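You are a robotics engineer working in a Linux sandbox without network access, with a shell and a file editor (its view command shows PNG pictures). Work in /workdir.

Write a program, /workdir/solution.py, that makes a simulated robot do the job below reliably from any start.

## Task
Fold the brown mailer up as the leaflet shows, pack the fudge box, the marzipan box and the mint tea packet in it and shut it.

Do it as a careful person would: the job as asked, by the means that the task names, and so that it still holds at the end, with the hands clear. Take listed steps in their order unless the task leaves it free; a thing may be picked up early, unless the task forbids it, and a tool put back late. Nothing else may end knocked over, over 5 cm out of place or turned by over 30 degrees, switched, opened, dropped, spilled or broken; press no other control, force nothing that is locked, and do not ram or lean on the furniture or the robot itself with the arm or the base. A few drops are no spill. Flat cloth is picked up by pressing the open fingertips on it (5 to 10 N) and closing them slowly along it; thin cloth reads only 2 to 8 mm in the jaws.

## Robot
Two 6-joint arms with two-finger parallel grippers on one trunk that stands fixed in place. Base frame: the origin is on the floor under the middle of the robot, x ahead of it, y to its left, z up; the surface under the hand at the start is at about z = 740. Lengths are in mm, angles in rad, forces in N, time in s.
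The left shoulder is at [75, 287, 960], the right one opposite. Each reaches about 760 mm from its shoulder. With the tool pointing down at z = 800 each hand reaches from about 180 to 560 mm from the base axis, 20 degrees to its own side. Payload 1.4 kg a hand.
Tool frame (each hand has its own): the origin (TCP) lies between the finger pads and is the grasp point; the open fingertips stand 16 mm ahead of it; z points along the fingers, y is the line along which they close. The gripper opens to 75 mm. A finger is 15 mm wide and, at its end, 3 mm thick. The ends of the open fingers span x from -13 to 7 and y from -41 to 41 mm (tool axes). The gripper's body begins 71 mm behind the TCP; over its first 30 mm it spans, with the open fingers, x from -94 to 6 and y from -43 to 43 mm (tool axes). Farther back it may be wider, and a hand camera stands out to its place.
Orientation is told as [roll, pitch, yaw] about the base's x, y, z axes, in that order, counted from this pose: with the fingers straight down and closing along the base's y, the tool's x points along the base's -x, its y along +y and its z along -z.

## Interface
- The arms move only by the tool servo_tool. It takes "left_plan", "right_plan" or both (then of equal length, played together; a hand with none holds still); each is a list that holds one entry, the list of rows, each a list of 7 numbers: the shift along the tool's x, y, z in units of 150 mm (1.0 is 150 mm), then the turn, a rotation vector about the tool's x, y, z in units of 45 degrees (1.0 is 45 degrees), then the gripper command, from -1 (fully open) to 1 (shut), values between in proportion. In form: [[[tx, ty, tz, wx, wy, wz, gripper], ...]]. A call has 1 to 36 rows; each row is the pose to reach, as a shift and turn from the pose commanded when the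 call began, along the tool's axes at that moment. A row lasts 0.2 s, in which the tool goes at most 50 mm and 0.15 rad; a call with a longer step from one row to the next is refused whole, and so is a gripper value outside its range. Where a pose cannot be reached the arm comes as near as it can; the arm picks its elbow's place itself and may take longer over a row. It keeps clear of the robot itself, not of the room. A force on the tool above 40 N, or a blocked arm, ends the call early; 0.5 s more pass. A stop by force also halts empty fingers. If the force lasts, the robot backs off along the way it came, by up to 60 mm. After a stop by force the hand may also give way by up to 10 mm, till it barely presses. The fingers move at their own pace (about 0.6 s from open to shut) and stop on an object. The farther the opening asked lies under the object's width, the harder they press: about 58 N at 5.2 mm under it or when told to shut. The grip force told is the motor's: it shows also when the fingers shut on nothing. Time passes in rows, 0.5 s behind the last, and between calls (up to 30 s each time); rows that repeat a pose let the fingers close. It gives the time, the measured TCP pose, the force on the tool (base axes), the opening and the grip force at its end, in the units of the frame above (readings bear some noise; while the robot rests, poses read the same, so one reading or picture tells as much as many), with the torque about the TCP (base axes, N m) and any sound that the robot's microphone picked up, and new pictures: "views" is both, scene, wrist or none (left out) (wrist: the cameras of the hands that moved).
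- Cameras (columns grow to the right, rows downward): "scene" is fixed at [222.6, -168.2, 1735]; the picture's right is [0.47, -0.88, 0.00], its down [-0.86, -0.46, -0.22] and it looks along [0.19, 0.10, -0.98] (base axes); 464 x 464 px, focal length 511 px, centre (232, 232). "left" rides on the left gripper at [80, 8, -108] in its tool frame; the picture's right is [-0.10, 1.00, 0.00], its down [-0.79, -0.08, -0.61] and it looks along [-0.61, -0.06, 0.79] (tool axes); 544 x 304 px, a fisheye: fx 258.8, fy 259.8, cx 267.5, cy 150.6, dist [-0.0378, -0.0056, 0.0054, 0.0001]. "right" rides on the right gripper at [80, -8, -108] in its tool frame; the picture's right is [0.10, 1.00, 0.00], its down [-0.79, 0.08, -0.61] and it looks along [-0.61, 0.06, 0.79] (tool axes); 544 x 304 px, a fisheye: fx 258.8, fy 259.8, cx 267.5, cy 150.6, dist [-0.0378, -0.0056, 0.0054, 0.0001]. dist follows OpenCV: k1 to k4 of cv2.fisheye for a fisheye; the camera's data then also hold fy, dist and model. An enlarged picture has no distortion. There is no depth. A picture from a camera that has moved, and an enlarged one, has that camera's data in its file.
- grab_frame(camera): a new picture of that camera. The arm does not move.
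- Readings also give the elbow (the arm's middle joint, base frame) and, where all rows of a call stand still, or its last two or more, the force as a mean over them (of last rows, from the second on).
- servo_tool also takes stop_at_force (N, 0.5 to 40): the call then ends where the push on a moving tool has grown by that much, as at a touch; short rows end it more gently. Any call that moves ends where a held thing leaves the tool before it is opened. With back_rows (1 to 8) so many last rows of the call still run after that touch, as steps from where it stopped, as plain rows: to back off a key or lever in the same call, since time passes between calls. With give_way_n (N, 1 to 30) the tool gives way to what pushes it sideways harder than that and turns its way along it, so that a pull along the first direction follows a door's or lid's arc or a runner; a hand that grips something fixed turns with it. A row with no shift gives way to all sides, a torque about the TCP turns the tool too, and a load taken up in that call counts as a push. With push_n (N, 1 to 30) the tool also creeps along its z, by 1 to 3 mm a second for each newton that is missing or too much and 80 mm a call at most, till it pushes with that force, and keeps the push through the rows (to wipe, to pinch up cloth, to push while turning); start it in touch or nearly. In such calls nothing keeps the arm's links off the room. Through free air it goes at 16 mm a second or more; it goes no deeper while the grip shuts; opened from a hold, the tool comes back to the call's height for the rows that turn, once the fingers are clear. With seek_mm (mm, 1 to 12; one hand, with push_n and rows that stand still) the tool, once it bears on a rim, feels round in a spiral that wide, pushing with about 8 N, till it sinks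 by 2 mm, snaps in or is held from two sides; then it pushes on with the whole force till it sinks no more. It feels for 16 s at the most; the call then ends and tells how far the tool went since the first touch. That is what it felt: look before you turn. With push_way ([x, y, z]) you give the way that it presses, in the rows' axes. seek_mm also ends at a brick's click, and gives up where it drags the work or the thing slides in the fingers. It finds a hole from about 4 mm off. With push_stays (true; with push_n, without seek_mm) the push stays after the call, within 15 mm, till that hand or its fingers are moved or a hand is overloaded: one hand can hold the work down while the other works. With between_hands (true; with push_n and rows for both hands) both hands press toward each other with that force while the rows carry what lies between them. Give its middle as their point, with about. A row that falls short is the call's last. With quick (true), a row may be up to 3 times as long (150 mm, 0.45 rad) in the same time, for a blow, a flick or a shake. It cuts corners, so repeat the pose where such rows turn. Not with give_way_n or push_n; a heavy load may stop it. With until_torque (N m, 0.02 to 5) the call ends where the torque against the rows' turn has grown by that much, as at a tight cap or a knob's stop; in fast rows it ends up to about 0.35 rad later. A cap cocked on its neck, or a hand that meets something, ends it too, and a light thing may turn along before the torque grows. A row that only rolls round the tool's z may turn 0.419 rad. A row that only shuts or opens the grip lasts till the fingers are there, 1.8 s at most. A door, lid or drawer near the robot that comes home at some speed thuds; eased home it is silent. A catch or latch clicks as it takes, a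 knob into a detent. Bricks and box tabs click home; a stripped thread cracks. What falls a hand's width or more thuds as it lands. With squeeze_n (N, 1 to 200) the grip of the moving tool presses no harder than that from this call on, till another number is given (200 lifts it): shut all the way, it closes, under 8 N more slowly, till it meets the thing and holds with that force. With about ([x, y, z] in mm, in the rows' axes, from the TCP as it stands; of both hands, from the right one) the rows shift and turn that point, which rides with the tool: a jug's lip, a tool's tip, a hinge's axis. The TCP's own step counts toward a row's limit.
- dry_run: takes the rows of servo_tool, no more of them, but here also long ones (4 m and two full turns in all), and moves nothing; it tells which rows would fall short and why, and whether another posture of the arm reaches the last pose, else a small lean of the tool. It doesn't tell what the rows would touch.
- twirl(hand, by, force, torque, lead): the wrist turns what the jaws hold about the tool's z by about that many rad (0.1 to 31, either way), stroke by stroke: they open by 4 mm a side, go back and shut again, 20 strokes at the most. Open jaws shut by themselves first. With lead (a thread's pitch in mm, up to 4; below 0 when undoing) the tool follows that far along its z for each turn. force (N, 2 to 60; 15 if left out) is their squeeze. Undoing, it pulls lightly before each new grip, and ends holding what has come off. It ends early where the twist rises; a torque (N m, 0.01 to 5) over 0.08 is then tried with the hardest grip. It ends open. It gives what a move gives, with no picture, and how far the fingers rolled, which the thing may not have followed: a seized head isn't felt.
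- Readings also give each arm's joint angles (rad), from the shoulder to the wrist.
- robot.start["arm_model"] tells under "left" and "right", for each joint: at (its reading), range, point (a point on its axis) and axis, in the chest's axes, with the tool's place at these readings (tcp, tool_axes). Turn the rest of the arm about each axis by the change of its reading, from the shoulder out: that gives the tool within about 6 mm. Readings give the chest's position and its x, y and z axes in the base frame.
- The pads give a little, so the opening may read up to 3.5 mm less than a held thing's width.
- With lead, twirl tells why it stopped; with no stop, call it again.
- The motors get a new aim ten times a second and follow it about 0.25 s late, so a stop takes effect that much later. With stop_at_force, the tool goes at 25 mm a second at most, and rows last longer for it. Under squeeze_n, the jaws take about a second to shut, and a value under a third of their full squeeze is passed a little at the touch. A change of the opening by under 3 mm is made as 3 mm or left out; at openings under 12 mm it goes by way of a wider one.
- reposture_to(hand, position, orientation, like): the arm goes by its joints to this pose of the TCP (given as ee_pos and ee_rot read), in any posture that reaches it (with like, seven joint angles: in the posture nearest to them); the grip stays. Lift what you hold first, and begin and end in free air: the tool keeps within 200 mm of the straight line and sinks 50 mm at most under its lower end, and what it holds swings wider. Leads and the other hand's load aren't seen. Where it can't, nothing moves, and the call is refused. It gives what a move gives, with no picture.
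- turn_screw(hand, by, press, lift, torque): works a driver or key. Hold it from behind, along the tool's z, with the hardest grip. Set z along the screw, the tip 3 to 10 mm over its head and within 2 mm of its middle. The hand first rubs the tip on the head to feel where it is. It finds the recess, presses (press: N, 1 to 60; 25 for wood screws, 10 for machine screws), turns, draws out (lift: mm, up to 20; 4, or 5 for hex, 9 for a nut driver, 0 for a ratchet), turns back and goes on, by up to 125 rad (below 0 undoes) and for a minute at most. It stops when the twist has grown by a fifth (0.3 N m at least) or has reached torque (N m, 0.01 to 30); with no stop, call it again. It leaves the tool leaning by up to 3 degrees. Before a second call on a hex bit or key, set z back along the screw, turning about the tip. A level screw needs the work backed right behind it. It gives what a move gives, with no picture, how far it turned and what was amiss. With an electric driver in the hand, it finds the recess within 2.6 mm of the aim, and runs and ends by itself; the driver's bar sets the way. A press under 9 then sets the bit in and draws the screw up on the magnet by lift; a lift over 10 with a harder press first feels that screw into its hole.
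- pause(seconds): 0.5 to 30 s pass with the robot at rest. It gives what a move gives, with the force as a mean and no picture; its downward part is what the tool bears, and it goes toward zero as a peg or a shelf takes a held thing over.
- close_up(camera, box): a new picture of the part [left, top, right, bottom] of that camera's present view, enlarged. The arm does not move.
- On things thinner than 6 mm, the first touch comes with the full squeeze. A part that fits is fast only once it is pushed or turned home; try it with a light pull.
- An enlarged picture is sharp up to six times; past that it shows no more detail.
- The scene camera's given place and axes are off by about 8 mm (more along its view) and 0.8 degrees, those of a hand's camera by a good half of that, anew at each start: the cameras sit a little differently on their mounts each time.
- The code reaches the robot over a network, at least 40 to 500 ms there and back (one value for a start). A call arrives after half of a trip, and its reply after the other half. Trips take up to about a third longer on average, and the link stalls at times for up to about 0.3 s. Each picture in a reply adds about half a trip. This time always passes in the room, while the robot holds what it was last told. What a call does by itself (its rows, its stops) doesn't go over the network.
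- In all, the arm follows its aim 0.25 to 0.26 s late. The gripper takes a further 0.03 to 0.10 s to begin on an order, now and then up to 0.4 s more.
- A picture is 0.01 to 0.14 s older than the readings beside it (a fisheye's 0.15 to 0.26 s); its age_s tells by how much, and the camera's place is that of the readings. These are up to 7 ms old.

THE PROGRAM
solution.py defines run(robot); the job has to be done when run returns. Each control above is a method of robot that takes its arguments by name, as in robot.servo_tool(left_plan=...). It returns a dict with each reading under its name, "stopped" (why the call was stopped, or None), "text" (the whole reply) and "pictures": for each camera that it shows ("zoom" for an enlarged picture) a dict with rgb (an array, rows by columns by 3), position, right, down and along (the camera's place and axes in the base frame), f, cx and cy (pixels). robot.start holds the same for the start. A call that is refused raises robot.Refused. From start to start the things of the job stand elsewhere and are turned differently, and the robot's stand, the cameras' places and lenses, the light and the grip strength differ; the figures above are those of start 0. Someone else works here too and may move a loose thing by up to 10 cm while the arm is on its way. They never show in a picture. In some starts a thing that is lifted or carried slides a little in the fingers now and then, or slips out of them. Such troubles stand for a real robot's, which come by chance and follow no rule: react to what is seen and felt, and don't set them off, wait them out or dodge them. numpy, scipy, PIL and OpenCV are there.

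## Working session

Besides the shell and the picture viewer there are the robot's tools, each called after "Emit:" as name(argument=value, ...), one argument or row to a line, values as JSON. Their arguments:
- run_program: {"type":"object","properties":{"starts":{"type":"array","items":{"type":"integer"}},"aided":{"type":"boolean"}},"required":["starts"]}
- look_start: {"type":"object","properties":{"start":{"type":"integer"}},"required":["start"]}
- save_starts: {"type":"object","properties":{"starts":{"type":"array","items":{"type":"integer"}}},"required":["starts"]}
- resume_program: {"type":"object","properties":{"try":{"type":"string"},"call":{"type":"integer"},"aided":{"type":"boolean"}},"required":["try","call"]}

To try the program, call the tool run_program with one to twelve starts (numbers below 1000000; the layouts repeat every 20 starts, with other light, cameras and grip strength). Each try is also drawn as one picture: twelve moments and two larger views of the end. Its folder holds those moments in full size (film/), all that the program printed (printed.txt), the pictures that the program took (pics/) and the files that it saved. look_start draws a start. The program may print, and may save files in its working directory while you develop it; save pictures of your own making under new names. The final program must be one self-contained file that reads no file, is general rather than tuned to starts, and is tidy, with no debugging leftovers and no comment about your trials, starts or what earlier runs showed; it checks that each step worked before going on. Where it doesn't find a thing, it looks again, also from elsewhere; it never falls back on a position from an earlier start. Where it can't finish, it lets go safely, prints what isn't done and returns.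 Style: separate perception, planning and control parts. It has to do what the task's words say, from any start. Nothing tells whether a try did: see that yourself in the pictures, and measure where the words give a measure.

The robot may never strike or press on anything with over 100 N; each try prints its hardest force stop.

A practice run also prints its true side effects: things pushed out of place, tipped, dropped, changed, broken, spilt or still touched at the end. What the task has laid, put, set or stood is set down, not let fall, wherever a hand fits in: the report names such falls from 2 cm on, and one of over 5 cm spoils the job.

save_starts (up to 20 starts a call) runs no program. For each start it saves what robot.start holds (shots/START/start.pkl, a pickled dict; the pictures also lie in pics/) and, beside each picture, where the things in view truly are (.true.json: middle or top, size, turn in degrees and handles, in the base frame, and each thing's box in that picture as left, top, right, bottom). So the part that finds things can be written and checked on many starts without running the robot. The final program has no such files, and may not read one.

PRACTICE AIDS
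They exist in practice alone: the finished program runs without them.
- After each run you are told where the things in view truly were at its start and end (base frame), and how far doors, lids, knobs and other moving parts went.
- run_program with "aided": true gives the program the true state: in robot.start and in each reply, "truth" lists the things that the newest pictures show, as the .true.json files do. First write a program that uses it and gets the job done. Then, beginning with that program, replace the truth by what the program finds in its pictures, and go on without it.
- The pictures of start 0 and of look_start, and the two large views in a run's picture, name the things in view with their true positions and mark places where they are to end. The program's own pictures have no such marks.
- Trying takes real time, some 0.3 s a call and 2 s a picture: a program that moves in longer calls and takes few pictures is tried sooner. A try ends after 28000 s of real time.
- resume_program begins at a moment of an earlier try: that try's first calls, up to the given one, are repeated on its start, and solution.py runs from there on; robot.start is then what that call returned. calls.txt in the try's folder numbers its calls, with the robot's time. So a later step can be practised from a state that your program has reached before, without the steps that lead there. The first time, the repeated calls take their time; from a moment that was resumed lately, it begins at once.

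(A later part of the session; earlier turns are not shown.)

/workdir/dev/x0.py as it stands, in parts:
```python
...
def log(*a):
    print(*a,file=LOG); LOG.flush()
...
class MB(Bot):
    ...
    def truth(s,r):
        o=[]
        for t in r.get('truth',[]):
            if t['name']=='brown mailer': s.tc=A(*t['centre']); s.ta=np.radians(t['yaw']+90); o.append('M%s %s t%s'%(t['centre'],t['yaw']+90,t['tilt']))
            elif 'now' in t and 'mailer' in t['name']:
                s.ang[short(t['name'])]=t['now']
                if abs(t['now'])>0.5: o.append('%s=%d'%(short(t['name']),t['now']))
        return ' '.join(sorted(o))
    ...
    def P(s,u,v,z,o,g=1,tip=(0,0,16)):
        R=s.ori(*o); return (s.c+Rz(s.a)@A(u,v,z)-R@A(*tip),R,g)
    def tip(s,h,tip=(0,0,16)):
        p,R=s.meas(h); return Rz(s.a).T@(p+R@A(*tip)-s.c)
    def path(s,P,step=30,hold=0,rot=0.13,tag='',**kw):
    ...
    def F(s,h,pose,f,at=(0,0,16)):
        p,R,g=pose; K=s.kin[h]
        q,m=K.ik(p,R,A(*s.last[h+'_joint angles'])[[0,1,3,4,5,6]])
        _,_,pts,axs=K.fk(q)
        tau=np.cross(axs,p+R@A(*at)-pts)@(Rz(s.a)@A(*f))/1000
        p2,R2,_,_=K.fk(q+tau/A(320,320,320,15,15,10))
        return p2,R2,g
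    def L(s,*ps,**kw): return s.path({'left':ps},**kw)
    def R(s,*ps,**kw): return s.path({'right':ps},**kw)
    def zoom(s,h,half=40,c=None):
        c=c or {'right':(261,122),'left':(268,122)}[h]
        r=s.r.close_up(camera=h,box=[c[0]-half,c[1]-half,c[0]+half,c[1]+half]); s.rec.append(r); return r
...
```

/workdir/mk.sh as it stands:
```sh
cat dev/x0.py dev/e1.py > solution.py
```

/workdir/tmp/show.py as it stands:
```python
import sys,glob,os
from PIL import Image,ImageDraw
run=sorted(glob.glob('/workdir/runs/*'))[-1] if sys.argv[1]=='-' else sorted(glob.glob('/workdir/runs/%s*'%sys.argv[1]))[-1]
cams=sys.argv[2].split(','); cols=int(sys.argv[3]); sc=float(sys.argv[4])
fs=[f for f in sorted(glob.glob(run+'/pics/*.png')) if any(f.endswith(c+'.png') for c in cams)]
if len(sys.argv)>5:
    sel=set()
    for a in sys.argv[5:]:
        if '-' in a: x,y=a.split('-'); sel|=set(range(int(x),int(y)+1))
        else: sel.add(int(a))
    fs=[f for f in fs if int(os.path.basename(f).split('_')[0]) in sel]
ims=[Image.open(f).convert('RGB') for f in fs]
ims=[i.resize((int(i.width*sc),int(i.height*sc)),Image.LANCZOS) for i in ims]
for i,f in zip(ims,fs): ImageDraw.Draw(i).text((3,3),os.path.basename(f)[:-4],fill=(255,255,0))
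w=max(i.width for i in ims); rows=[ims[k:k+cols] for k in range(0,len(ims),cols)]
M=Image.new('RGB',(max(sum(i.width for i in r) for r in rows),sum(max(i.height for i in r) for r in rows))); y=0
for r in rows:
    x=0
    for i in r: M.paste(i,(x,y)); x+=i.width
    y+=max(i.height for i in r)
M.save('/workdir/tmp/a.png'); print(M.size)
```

Emit:
run_program(
  starts=[5],
  aided=true,
)

```text
start 5: the program ran to its end; ended at 38 s after 35 calls; force stops 0; side effects: gift box is still touched; gift box right inner is still touched; picture: runs/014_start5/film.png
truly, at the start (base frame, mm): brown mailer middle [386.0, 24.0, 741.0], turned -97.0 degrees; fudge box middle [598.0, 234.0, 749.0], turned -13.0 degrees; brown mailer inside top [390.0, 23.0, 743.0], turned -97.0 degrees; marzipan box middle [415.0, -254.0, 749.0], turned -15.0 degrees; mint tea packet middle [544.0, -218.0, 749.0], turned 103.0 degrees; waste strainer middle [361.0, 481.0, 765.0], turned -90.0 degrees; waste bowl middle [361.0, 571.0, 780.0], turned -90.0 degrees; brown mailer right inner wall middle [362.0, -169.0, 741.0], turned to 0.0 degrees (shut 90.0, open 0.0); brown mailer right front ear middle [283.0, -80.0, 741.0], turned to -0.0 degrees (shut 90.0, open 0.0); brown mailer right wall top middle [366.0, -135.0, 741.0], turned to 0.0 degrees (shut 90.0, open 0.0); brown mailer right outer wall middle [370.0, -100.0, 741.0], turned to -0.0 degrees (shut 90.0, open 0.0); thumb screw middle [451.0, 481.0, 779.0], turned -90.0 degrees; brown mailer right back ear middle [460.0, -103.0, 741.0], turned to 0.0 degrees (shut 90.0, open 0.0); waste gasket middle [451.0, 571.0, 765.0], turned -90.0 degrees; brown mailer front wall middle [297.0, 35.0, 741.0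], turned to 0.0 degrees (shut 90.0, open 0.0); long slat middle [461.0, -353.0, 770.0], turned -180.0 degrees
truly, at the end (base frame, mm): brown mailer middle [389.0, 47.0, 741.0], turned -99.0 degrees; fudge box middle [598.0, 234.0, 749.0], turned -13.0 degrees; brown mailer inside top [393.0, 46.0, 743.0], turned -99.0 degrees; marzipan box middle [415.0, -254.0, 749.0], turned -15.0 degrees; mint tea packet middle [544.0, -218.0, 749.0], turned 103.0 degrees; brown mailer right inner wall middle [366.0, -102.0, 775.0], turned to 103.1 degrees (shut 90.0, open 0.0); brown mailer right outer wall middle [369.0, -77.0, 744.0], turned to 3.7 degrees (shut 90.0, open 0.0); brown mailer right wall top middle [364.0, -111.0, 746.0], turned to 7.5 degrees (shut 90.0, open 0.0); brown mailer front wall middle [300.0, 61.0, 742.0], turned to 0.0 degrees (shut 90.0, open 0.0); brown mailer back wall middle [479.0, 32.0, 742.0], turned to 0.0 degrees (shut 90.0, open 0.0); brown mailer right back ear middle [459.0, -82.0, 742.0], turned to 0.1 degrees (shut 90.0, open 0.0); brown mailer left outer wall middle [409.0, 170.0, 742.0], turned to 0.1 degrees (shut 90.0, open 0.0); brown mailer right front ear middle [283.0, -54.0, 742.0], turned to 0.1 degrees (shut 90.0, open 0.0); brown mailer left front ear middle [319.0, 175.0, 742.0], turned to 0.0 degrees (shut 90.0, open 0.0); brown mailer left back ear middle [495.0, 147.0, 742.0], turned to 0.1 degrees (shut 90.0, open 0.0); brown mailer left wall top middle [414.0, 205.0, 742.0], turned to -0.0 degrees (shut 90.0, open 0.0)
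truly, parts that move: brown mailer right inner wall turns from 90 (shut) to 0 (open) degrees: 0 at the start, 0 to 113.9 on the way, 103.1 at the end; brown mailer right front ear turns from 90 (shut) to 0 (open) degrees: -0 at the start, -0 to 0.1 on the way, 0.1 at the end; brown mailer right wall top turns from 90 (shut) to 0 (open) degrees: 0 at the start, 0 to 13.3 on the way, 7.5 at the end; brown mailer right outer wall turns from 90 (shut) to 0 (open) degrees: -0 at the start, -0 to 9 on the way, 3.7 at the end; brown mailer right back ear turns from 90 (shut) to 0 (open) degrees: 0 at the start, 0 to 0.1 on the way, 0.1 at the end; brown mailer front wall turns from 90 (shut) to 0 (open) degrees: 0 at the start, 0 to 0 on the way, 0 at the end; brown mailer left outer wall turns from 90 (shut) to 0 (open) degrees: -0 at the start, -0 to 0.1 on the way, 0.1 at the end; brown mailer back wall turns from 90 (shut) to 0 (open) degrees: -0 at the start, -0 to -0 on the way, 0 at the end
```

```bash
cd /workdir; ./lg;  python3 tmp/show.py - zoom 6 0.45
```

```text
#1 L tip[-3.4 23.7 23.3] e[-3.2 3.5 3.3] r1.5 F[-1 -1 2] w0 R tip[-5.3 -232.3 22.9] e[-4.9 -0.2 2.9] r1.3 F[-1 1 2] w0  
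#2 L tip[-3 21.2 0] e[-2.7 1.2 15] r1.5 F[-1 3 29] w0  
#3 ((0, 0, -10), 1) R tip[-7.7 -232.2 0.1] e[-2.5 -1.1 3.7] r0.6 F[-0 -0 11] w0  
#4 R tip[-4.6 -223.8 1.4] e[-2.2 -6.4 -0.9] r2.0 F[-5 -4 2] w0  M[386, 24, 741.0] -7.0 t0 
#6 R tip[-4.2 -223.4 4.4] e[-1.9 -6.5 -3.9] r2.1 F[0 -4 -3] w0  M[386, 24, 741.0] -7.0 t0 Rout=1 
#8 R tip[-4.3 -223.5 10.4] e[-1.9 -7.3 -3.9] r2.3 F[1 -2 -3] w0  M[386, 24, 741.0] -7.0 t0 Rin=1 Rout=2 Rtop=1 
#10 R tip[-2.9 -217.6 20.1] e[-0.6 -2.5 -2.3] r0.9 F[3 -0 -3] w0  M[386, 24, 741.0] -7.0 t0 Rin=1 Rtop=0 
#12 ((0, 0, -20), 1) R tip[-8.1 -231 1.1] e[-2.8 -0.2 5.1] r1.1 F[-3 -2 13] w0  
#13 R tip[-5.5 -223.7 2.8] e[-2.1 -5 -1.7] r1.4 F[5 -2 -3] w0  M[386, 24, 741.0] -7.0 t0 Rin=0 Rtop=0 
#15 R tip[-5.7 -223.4 7] e[-2.3 -5.4 -3.5] r1.6 F[1 -3 -4] w0  M[386, 24, 741.0] -7.0 t0 Rin=0 Rout=1 Rtop=0 
#17 R tip[-5.3 -223.1 12.6] e[-1.9 -5.6 -3.9] r1.6 F[-0 -4 -4] w0  M[386, 24, 741.0] -7.0 t0 Rin=1 Rout=3 Rtop=1 
#19 R tip[-5.1 -222.3 20.5] e[-1.7 -5.6 -4] r1.7 F[-0 -1 -3] w0  M[386, 24, 741.0] -7.0 t0 Rin=2 Rout=5 Rtop=3 
#21 ((0, 0, -8), -1) R tip[-12.2 -242 4.1] e[-7.1 -47.5 1.9] r13.4 F[2 -18 12] w73  
#22 R tip[-12.9 -235.4 8.9] e[-11.3 -55.7 -5.7] r15.4 F[0 -18 -1] w73  M[389, 47, 741.0] -9.0 t0 Rin=2 Rtop=2 
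#24 R tip[-12.5 -234.6 14.1] e[-10.8 -55.5 -6.5] r15.4 F[1 -17 -1] w73  M[389, 47, 741.0] -9.0 t0 Rin=5 Rtop=4 
#26 R tip[-12.9 -233.1 20.3] e[-11.2 -54.6 -6.3] r15.2 F[0 -16 0] w73  M[389, 47, 741.0] -9.0 t0 Rin=8 Rtop=7 
#28 R tip[-12.7 -230.3 29.7] e[-11 -52.8 -4.9] r14.7 F[-0 -17 0] w73  M[389, 47, 741.0] -9.0 t0 Rin=13 Rtop=11 
#30 R tip[-12.1 -223.2 43.2] e[-6.9 -42.2 -1.9] r11.6 F[3 -13 4] w74 M[389, 47, 741.0] -9.0 t0 Rin=26 Rtop=13  
#31 R tip[-10.7 -167.6 55.8] e[-5.5 -9.1 0.6] r2.4 F[-3 -3 2] w75 M[389, 47, 741.0] -9.0 t0 Rin=89 Rout=3 Rtop=11  
#32 R tip[-7.1 -138.5 54.5] e[-2 -5.3 -0.7] r1.2 F[-6 -4 0] w75 M[389, 47, 741.0] -9.0 t0 Rin=113 Rout=9 Rtop=11  
#33 R tip[-4.4 -104.9 55.3] e[0.5 -2 0] r0.8 F[-5 -5 1] w75 M[389, 47, 741.0] -9.0 t0 Rin=85 Rtop=4  
#34 R tip[-4.9 -84 55.3] e[0 -10.6 0.1] r2.2 F[-3 -9 3] w75 M[389, 47, 741.0] -9.0 t0 Rin=103 Rout=3 Rtop=7  
#35 R tip[-5 -83.3 54.2] e[-0.1 -29.5 -1] r3.5 F[-3 -13 4] w74 M[389, 47, 741.0] -9.0 t0 Rin=103 Rout=3 Rtop=7 {'right hand out of reach, approached as far as the arm can': 'row 2 (row 2: the arm would meet the other arm; short by 7.0 mm and 0.0 rad)'} ", line
(1464, 488)
```

View /workdir/tmp/a.png

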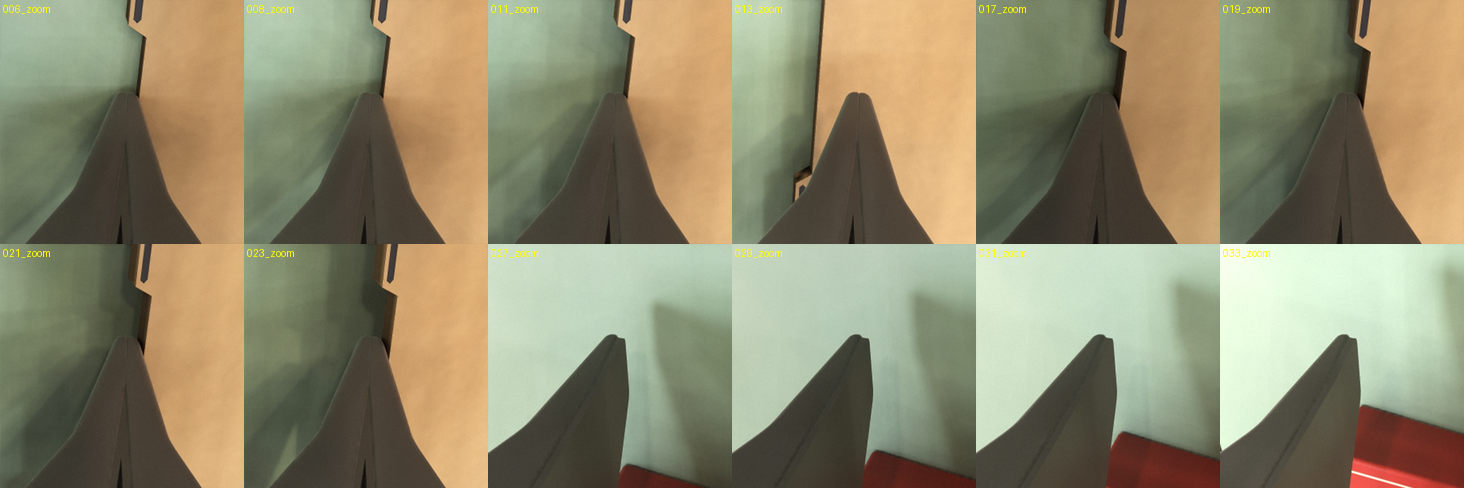

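```bash
cd /workdir
cat > dev/e1.py <<'E'
def main(robot,B):
    b=MB(robot); P=b.P; B.append(b)
    oL=(-45,0,15); oR=(0,0,0)
    b.path({'left':[P(-40,20,200,oL),P(-40,20,20,oL)],'right':[P(-85,-152,200,oR),P(-85,-152,20,oR)]})
    b.L(P(-40,20,-15,oL),step=5,hold=1)
    for lean,w,push in ((20,0,5),(15,0,5),(25,0,5),(15,30,5),(25,30,5),(35,30,5),(45,30,5)):
        oR=(0,0,-lean); g=1-w/37.5; tip=(0,3,16) if w==0 else (0,-w/2,16)
        Q=lambda v,z,f=0,fz=0:b.F('right',P(-85,v,z,oR,g,tip),(0,f,fz),tip)
        b.R(Q(-149,20),Q(-149,10),Q(-149,-2),step=5,hold=1,tag=str((lean,w)))
        z0=b.tip('right',tip)[2]+0.3
        b.R(Q(-149,z0,0,-1),Q(-144,z0,push,-1),step=6); zs=[b.tip('right',tip)]
        for z in (6,12):
            b.R(Q(-144+z*.1,z0+z,push),step=4); log(b.tip('right',tip)-zs[0],b.truth(b.zoom('right',45)))
        b.R(Q(-144,z0+12),Q(-160,z0+12),step=6)
E
sh mk.sh
```

```text
(no output)
```

Emit:
run_program(
  starts=[5],
  aided=true,
)

```text
start 5: the program ran to its end; ended at 62 s after 51 calls; force stops 0; side effects: gift box is still touched; picture: runs/015_start5/film.png
truly, at the start (base frame, mm): brown mailer middle [386.0, 24.0, 741.0], turned -97.0 degrees; fudge box middle [598.0, 234.0, 749.0], turned -13.0 degrees; brown mailer inside top [390.0, 23.0, 743.0], turned -97.0 degrees; marzipan box middle [415.0, -254.0, 749.0], turned -15.0 degrees; mint tea packet middle [544.0, -218.0, 749.0], turned 103.0 degrees; waste strainer middle [361.0, 481.0, 765.0], turned -90.0 degrees; waste bowl middle [361.0, 571.0, 780.0], turned -90.0 degrees; brown mailer right inner wall middle [362.0, -169.0, 741.0], turned to 0.0 degrees (shut 90.0, open 0.0); brown mailer right front ear middle [283.0, -80.0, 741.0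], turned to -0.0 degrees (shut 90.0, open 0.0); brown mailer right wall top middle [366.0, -135.0, 741.0], turned to 0.0 degrees (shut 90.0, open 0.0); brown mailer right outer wall middle [370.0, -100.0, 741.0], turned to -0.0 degrees (shut 90.0, open 0.0); thumb screw middle [451.0, 481.0, 779.0], turned -90.0 degrees; brown mailer right back ear middle [460.0, -103.0, 741.0], turned to 0.0 degrees (shut 90.0, open 0.0); waste gasket middle [451.0, 571.0, 765.0], turned -90.0 degrees; brown mailer front wall middle [297.0, 35.0, 741.0], turned to 0.0 degrees (shut 90.0, open 0.0); long slat middle [461.0, -353.0, 770.0], turned -180.0 degrees
truly, at the end (base frame, mm): brown mailer middle [386.0, 24.0, 741.0], turned -97.0 degrees; fudge box middle [598.0, 234.0, 749.0], turned -13.0 degrees; brown mailer inside top [390.0, 23.0, 743.0], turned -97.0 degrees; marzipan box middle [415.0, -254.0, 749.0], turned -15.0 degrees; mint tea packet middle [544.0, -218.0, 749.0], turned 103.0 degrees; brown mailer right front ear middle [283.0, -80.0, 742.0], turned to 0.0 degrees (shut 90.0, open 0.0); brown mailer front wall middle [297.0, 35.0, 741.0], turned to 0.0 degrees (shut 90.0, open 0.0); brown mailer right wall top middle [366.0, -135.0, 742.0], turned to -0.0 degrees (shut 90.0, open 0.0); brown mailer right outer wall middle [370.0, -100.0, 742.0], turned to 0.0 degrees (shut 90.0, open 0.0); brown mailer right inner wall middle [362.0, -169.0, 742.0], turned to -0.0 degrees (shut 90.0, open 0.0); brown mailer left front ear middle [313.0, 150.0, 742.0], turned to 0.0 degrees (shut 90.0, open 0.0); brown mailer left outer wall middle [402.0, 148.0, 741.0], turned to 0.0 degrees (shut 90.0, open 0.0); brown mailer back wall middle [476.0, 12.0, 742.0], turned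 to -0.0 degrees (shut 90.0, open 0.0); brown mailer left wall top middle [406.0, 182.0, 742.0], turned to -0.0 degrees (shut 90.0, open 0.0); brown mailer left back ear middle [489.0, 128.0, 741.0], turned to 0.0 degrees (shut 90.0, open 0.0); brown mailer left inner wall middle [411.0, 216.0, 742.0], turned to -0.0 degrees (shut 90.0, open 0.0)
truly, parts that move: brown mailer right inner wall turns from 90 (shut) to 0 (open) degrees: 0 at the start, 0 to 0 on the way, -0 at the end; brown mailer right front ear turns from 90 (shut) to 0 (open) degrees: -0 at the start, -0 to 10.2 on the way, 0 at the end; brown mailer right wall top turns from 90 (shut) to 0 (open) degrees: 0 at the start, 0 to 0 on the way, -0 at the end; brown mailer right outer wall turns from 90 (shut) to 0 (open) degrees: -0 at the start, -0 to -0 on the way, 0 at the end; brown mailer right back ear turns from 90 (shut) to 0 (open) degrees: 0 at the start, 0 to 0 on the way, -0 at the end; brown mailer front wall turns from 90 (shut) to 0 (open) degrees: 0 at the start, 0 to 0 on the way, 0 at the end; brown mailer left front ear turns from 90 (shut) to 0 (open) degrees: -0 at the start, -0 to -0 on the way, 0 at the end; brown mailer left outer wall turns from 90 (shut) to 0 (open) degrees: -0 at the start, -0 to -0 on the way, 0 at the end
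```

```bash
cd /workdir; ./lg | sed 's/ e\[.*w[0-9]* / /' | grep -v 'R tip[^ ]* [^ ]* [^ ]* *$'
```

```text
#1 L tip[-43 24.3 22.5]  
#2 L tip[-44.2 22.4 -2.3]  
#5 R tip[-81.6 -136.1 10.3]  [3.1 8.7 7.7] M[386, 24, 741.0] -7.0 t0 
#7 R tip[-77.9 -132.7 16.8]  [6.8 12.1 14.3] M[386, 24, 741.0] -7.0 t0 
#12 R tip[-81.3 -135.3 10.1]  [3.9 9.5 6.9] M[386, 24, 741.0] -7.0 t0 
#14 R tip[-78 -132 16.1]  [7.3 12.8 13] M[386, 24, 741.0] -7.0 t0 
#19 R tip[-81.6 -137.2 11.2]  [3.6 7.1 7.5] M[386, 24, 741.0] -7.0 t0 
#21 R tip[-79.2 -135 16.9]  [6 9.3 13.2] M[386, 24, 741.0] -7.0 t0 
#26 R tip[-85.5 -128 10.4]  [-0 0.2 4.2] M[386, 24, 741.0] -7.0 t0 Rfear=3 
#28 R tip[-85.1 -127.2 16.7]  [0.4 1 10.5] M[386, 24, 741.0] -7.0 t0 Rfear=10 
#33 R tip[-81.4 -120.9 17.7]  [3.8 8.1 6.5] M[386, 24, 741.0] -7.0 t0 
#35 R tip[-78 -117.1 24.7]  [7.3 12 13.3] M[386, 24, 741.0] -7.0 t0 
#40 R tip[-83.2 -124.8 20.6]  [2.1 6.1 7.3] M[386, 24, 741.0] -7.0 t0 
#42 R tip[-80 -121.7 27.7]  [5.5 9.4 14.3] M[386, 24, 741.0] -7.0 t0 
#47 R tip[-84.2 -128.3 23.1]  [4 4.1 7] M[386, 24, 741.0] -7.0 t0 
#49 R tip[-80.9 -126 30.2]  [7.5 6.5 14] M[386, 24, 741.0] -7.0 t0 
```

```bash
cd /workdir; ./lg | grep -A1 '(' | grep -v '^--'; python3 tmp/show.py - zoom 7 0.45
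```

```text
#3 (20, 0) R tip[-87.5 -154 1.1] e[-2.3 -2 4.2] r0.9 F[-1 -7 20] w0  
#4 R tip[-84.7 -144.8 2.6] e[-4.9 -10.2 -3.3] r2.8 F[1 -5 4] w0  
#10 (15, 0) R tip[-87.9 -152.7 1.1] e[-2.6 -0.8 3.8] r0.9 F[-2 -3 14] w0  
#11 R tip[-85.3 -144.8 3.2] e[-6 -11.8 -2.1] r2.9 F[-2 -6 1] w0  
#17 (25, 0) R tip[-87.8 -153.2 1.4] e[-2.5 -1.5 4.7] r1.4 F[0 -8 22] w0  
#18 R tip[-85.2 -144.3 3.8] e[-4.7 -8.2 -2.8] r2.4 F[2 -5 2] w0  
#24 (15, 30) R tip[-88.2 -135.4 5] e[-3 -0.8 3.2] r0.8 F[-1 -3 13] w30  
#25 R tip[-85.4 -128.2 6.3] e[-6.3 -13.5 -3.5] r3.5 F[-3 -9 2] w30  
#31 (25, 30) R tip[-87.9 -136.7 8.1] e[-2.7 -1.3 3.8] r1.2 F[0 -5 17] w30  
#32 R tip[-85.2 -128.8 10.8] e[-4.9 -10 -3] r2.8 F[-3 -7 6] w30  
#38 (35, 30) R tip[-88.2 -137.8 11] e[-2.9 -1.1 4.4] r1.7 F[-0 -11 22] w30  
#39 R tip[-85.2 -130.7 13] e[-3.6 -7.4 -3.8] r2.1 F[-1 -7 3] w30  
#45 (45, 30) R tip[-89.7 -139.3 13.8] e[-4.4 -1.1 5.1] r2.2 F[0 -17 23] w30  
#46 R tip[-88.1 -132.2 15.9] e[-5 -4.3 -3] r1.5 F[1 -8 4] w30  
(1708, 488)
```

View /workdir/tmp/a.png

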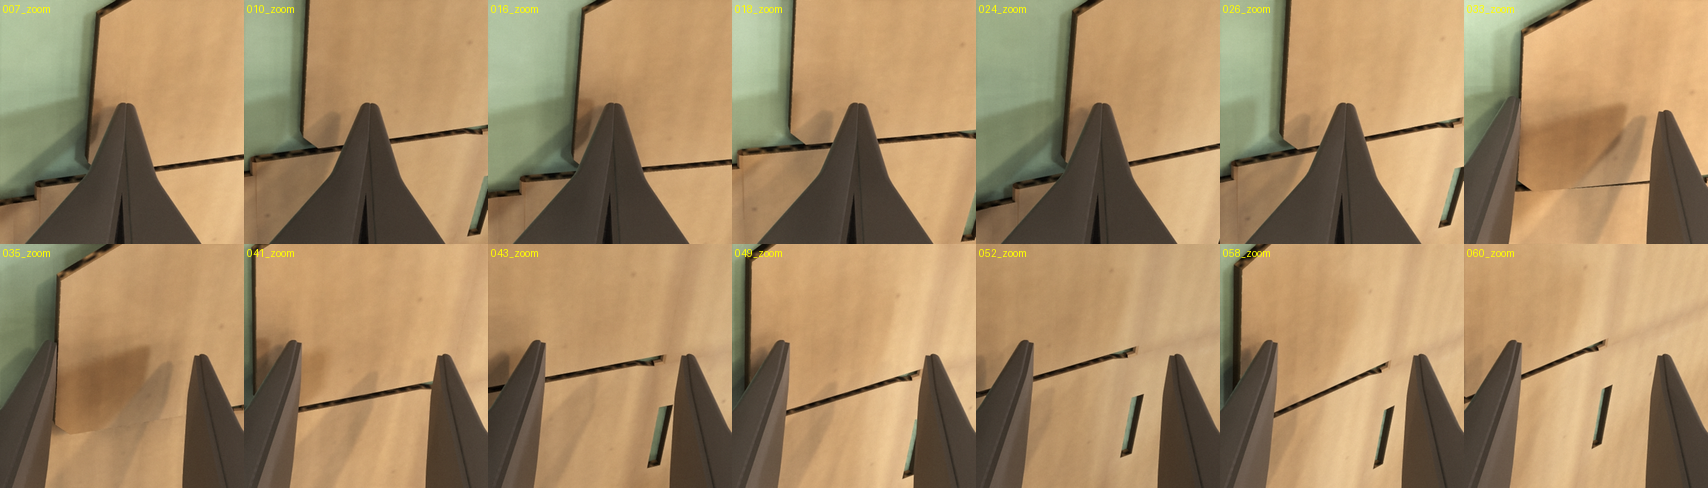

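```bash
cd /workdir; cat > dev/e1.py <<'E'
def main(robot,B):
    b=MB(robot); P=b.P; B.append(b)
    oL=(-70,10,10); oR=(90,0,0)
    b.path({'left':[P(45,20,150,(-70,0,10)),P(45,20,20,oL)],'right':[P(-128,-30,200,oR),P(-128,-30,20,oR)]})
    b.L(P(45,20,-15,oL),step=5,hold=1)
    for lean,w,push in ((13,30,7),(8,30,8)):
        oR=(90,-lean,0); g=1-w/37.5; tip=(0,w/2,16)
        Q=lambda u,z,f=0,fz=0:b.F('right',P(u,-25,z,oR,g,tip),(f,0,fz),tip)
        r=b.R(Q(-123,20),Q(-123,10),Q(-123,-2),step=5,hold=1,tag=str((lean,w)))
        z0=b.tip('right',tip)[2]+0.12*(r['right_wrist_force'][2]-3); log(z0)
        b.R(Q(-123,z0,0,-5),Q(-121,z0,push+3,-5),step=6); zs=[b.tip('right',tip)]; log(zs)
        for z in (6,12,20):
            b.R(Q(-59-np.sqrt(62**2-z*z),z0+z,push),step=4); log(b.tip('right',tip)-zs[0],b.truth(b.zoom('right',45)))
        if b.ang['fW']>10: break
    for t in (30,45):
        t=np.radians(t); b.R(Q(-59-62*np.cos(t),z0+62*np.sin(t),push*np.cos(t)**2),step=8,hold=1,views='wrist')
    b.R(Q(-110,z0+44),Q(-135,z0+44),step=8,hold=1,views='wrist')
    b.R(Q(-135,z0+45),step=8,hold=20,views='wrist')
E
sh mk.sh
```

```text
(no output)
```

Emit:
run_program(
  starts=[5],
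  aided=true,
)

```text
start 5: the program ran to its end; ended at 3 s after 1 calls; force stops 0; side effects: none; picture: runs/016_start5/film.png
truly, at the start (base frame, mm): brown mailer middle [386.0, 24.0, 741.0], turned -97.0 degrees; fudge box middle [598.0, 234.0, 749.0], turned -13.0 degrees; brown mailer inside top [390.0, 23.0, 743.0], turned -97.0 degrees; marzipan box middle [415.0, -254.0, 749.0], turned -15.0 degrees; mint tea packet middle [544.0, -218.0, 749.0], turned 103.0 degrees; waste strainer middle [361.0, 481.0, 765.0], turned -90.0 degrees; waste bowl middle [361.0, 571.0, 780.0], turned -90.0 degrees; brown mailer right inner wall middle [362.0, -169.0, 741.0], turned to 0.0 degrees (shut 90.0, open 0.0); brown mailer right front ear middle [283.0, -80.0, 741.0], turned to -0.0 degrees (shut 90.0, open 0.0); brown mailer right wall top middle [366.0, -135.0, 741.0], turned to 0.0 degrees (shut 90.0, open 0.0); brown mailer right outer wall middle [370.0, -100.0, 741.0], turned to -0.0 degrees (shut 90.0, open 0.0); thumb screw middle [451.0, 481.0, 779.0], turned -90.0 degrees; brown mailer right back ear middle [460.0, -103.0, 741.0], turned to 0.0 degrees (shut 90.0, open 0.0); waste gasket middle [451.0, 571.0, 765.0], turned -90.0 degrees; brown mailer front wall middle [297.0, 35.0, 741.0], turned to 0.0 degrees (shut 90.0, open 0.0); long slat middle [461.0, -353.0, 770.0], turned -180.0 degrees
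truly, at the end (base frame, mm): brown mailer middle [386.0, 24.0, 741.0], turned -97.0 degrees; fudge box middle [598.0, 234.0, 749.0], turned -13.0 degrees; brown mailer inside top [390.0, 23.0, 743.0], turned -97.0 degrees; marzipan box middle [415.0, -254.0, 749.0], turned -15.0 degrees; mint tea packet middle [544.0, -218.0, 749.0], turned 103.0 degrees; brown mailer left outer wall middle [402.0, 148.0, 741.0], turned to -0.0 degrees (shut 90.0, open 0.0); brown mailer left back ear middle [490.0, 128.0, 741.0], turned to 0.0 degrees (shut 90.0, open 0.0); brown mailer left wall top middle [407.0, 183.0, 741.0], turned to 0.0 degrees (shut 90.0, open 0.0); brown mailer back wall middle [476.0, 12.0, 741.0], turned to -0.0 degrees (shut 90.0, open 0.0); brown mailer left front ear middle [313.0, 151.0, 741.0], turned to -0.0 degrees (shut 90.0, open 0.0); brown mailer left inner wall middle [411.0, 217.0, 741.0], turned to 0.0 degrees (shut 90.0, open 0.0); brown mailer front wall middle [297.0, 35.0, 741.0], turned to 0.0 degrees (shut 90.0, open 0.0); brown mailer right front ear middle [283.0, -80.0, 741.0], turned to -0.0 degrees (shut 90.0, open 0.0); brown mailer left lid wing middle [578.0, 106.0, 741.0], turned to 0.0 degrees (shut 90.0, open 0.0); brown mailer lid middle [564.0, 1.0, 741.0], turned to -0.0 degrees (shut 90.0, open 0.0); brown mailer right outer wall middle [370.0, -100.0, 741.0], turned to -0.0 degrees (shut 90.0, open 0.0)
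truly, parts that move: brown mailer right inner wall turns from 90 (shut) to 0 (open) degrees: 0 at the start, 0 to 0 on the way, 0 at the end; brown mailer right front ear turns from 90 (shut) to 0 (open) degrees: -0 at the start, -0 to -0 on the way, -0 at the end; brown mailer right wall top turns from 90 (shut) to 0 (open) degrees: 0 at the start, 0 to 0 on the way, 0 at the end; brown mailer right outer wall turns from 90 (shut) to 0 (open) degrees: -0 at the start, -0 to -0 on the way, -0 at the end; brown mailer right back ear turns from 90 (shut) to 0 (open) degrees: 0 at the start, 0 to 0 on the way, 0 at the end; brown mailer front wall turns from 90 (shut) to 0 (open) degrees: 0 at the start, 0 to 0 on the way, 0 at the end; brown mailer left outer wall turns from 90 (shut) to 0 (open) degrees: -0 at the start, -0 to -0 on the way, -0 at the end; brown mailer left back ear turns from 90 (shut) to 0 (open) degrees: 0 at the start, 0 to 0 on the way, 0 at the end
```

```bash
cd /workdir; ./lg
```

```text
#1 L tip[20.3 67.3 158.5] e[-27.8 47 138.8] r14.8 F[-8 3 -1] w0 R tip[-122.5 -43 203.3] e[5.7 -13.2 183.3] r9.0 F[-4 -6 -2] w0 {'left hand out of reach, approached as far as the arm can': 'row 14 (row 14: the arm would meet the other arm; short by 25.0 mm and 
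```

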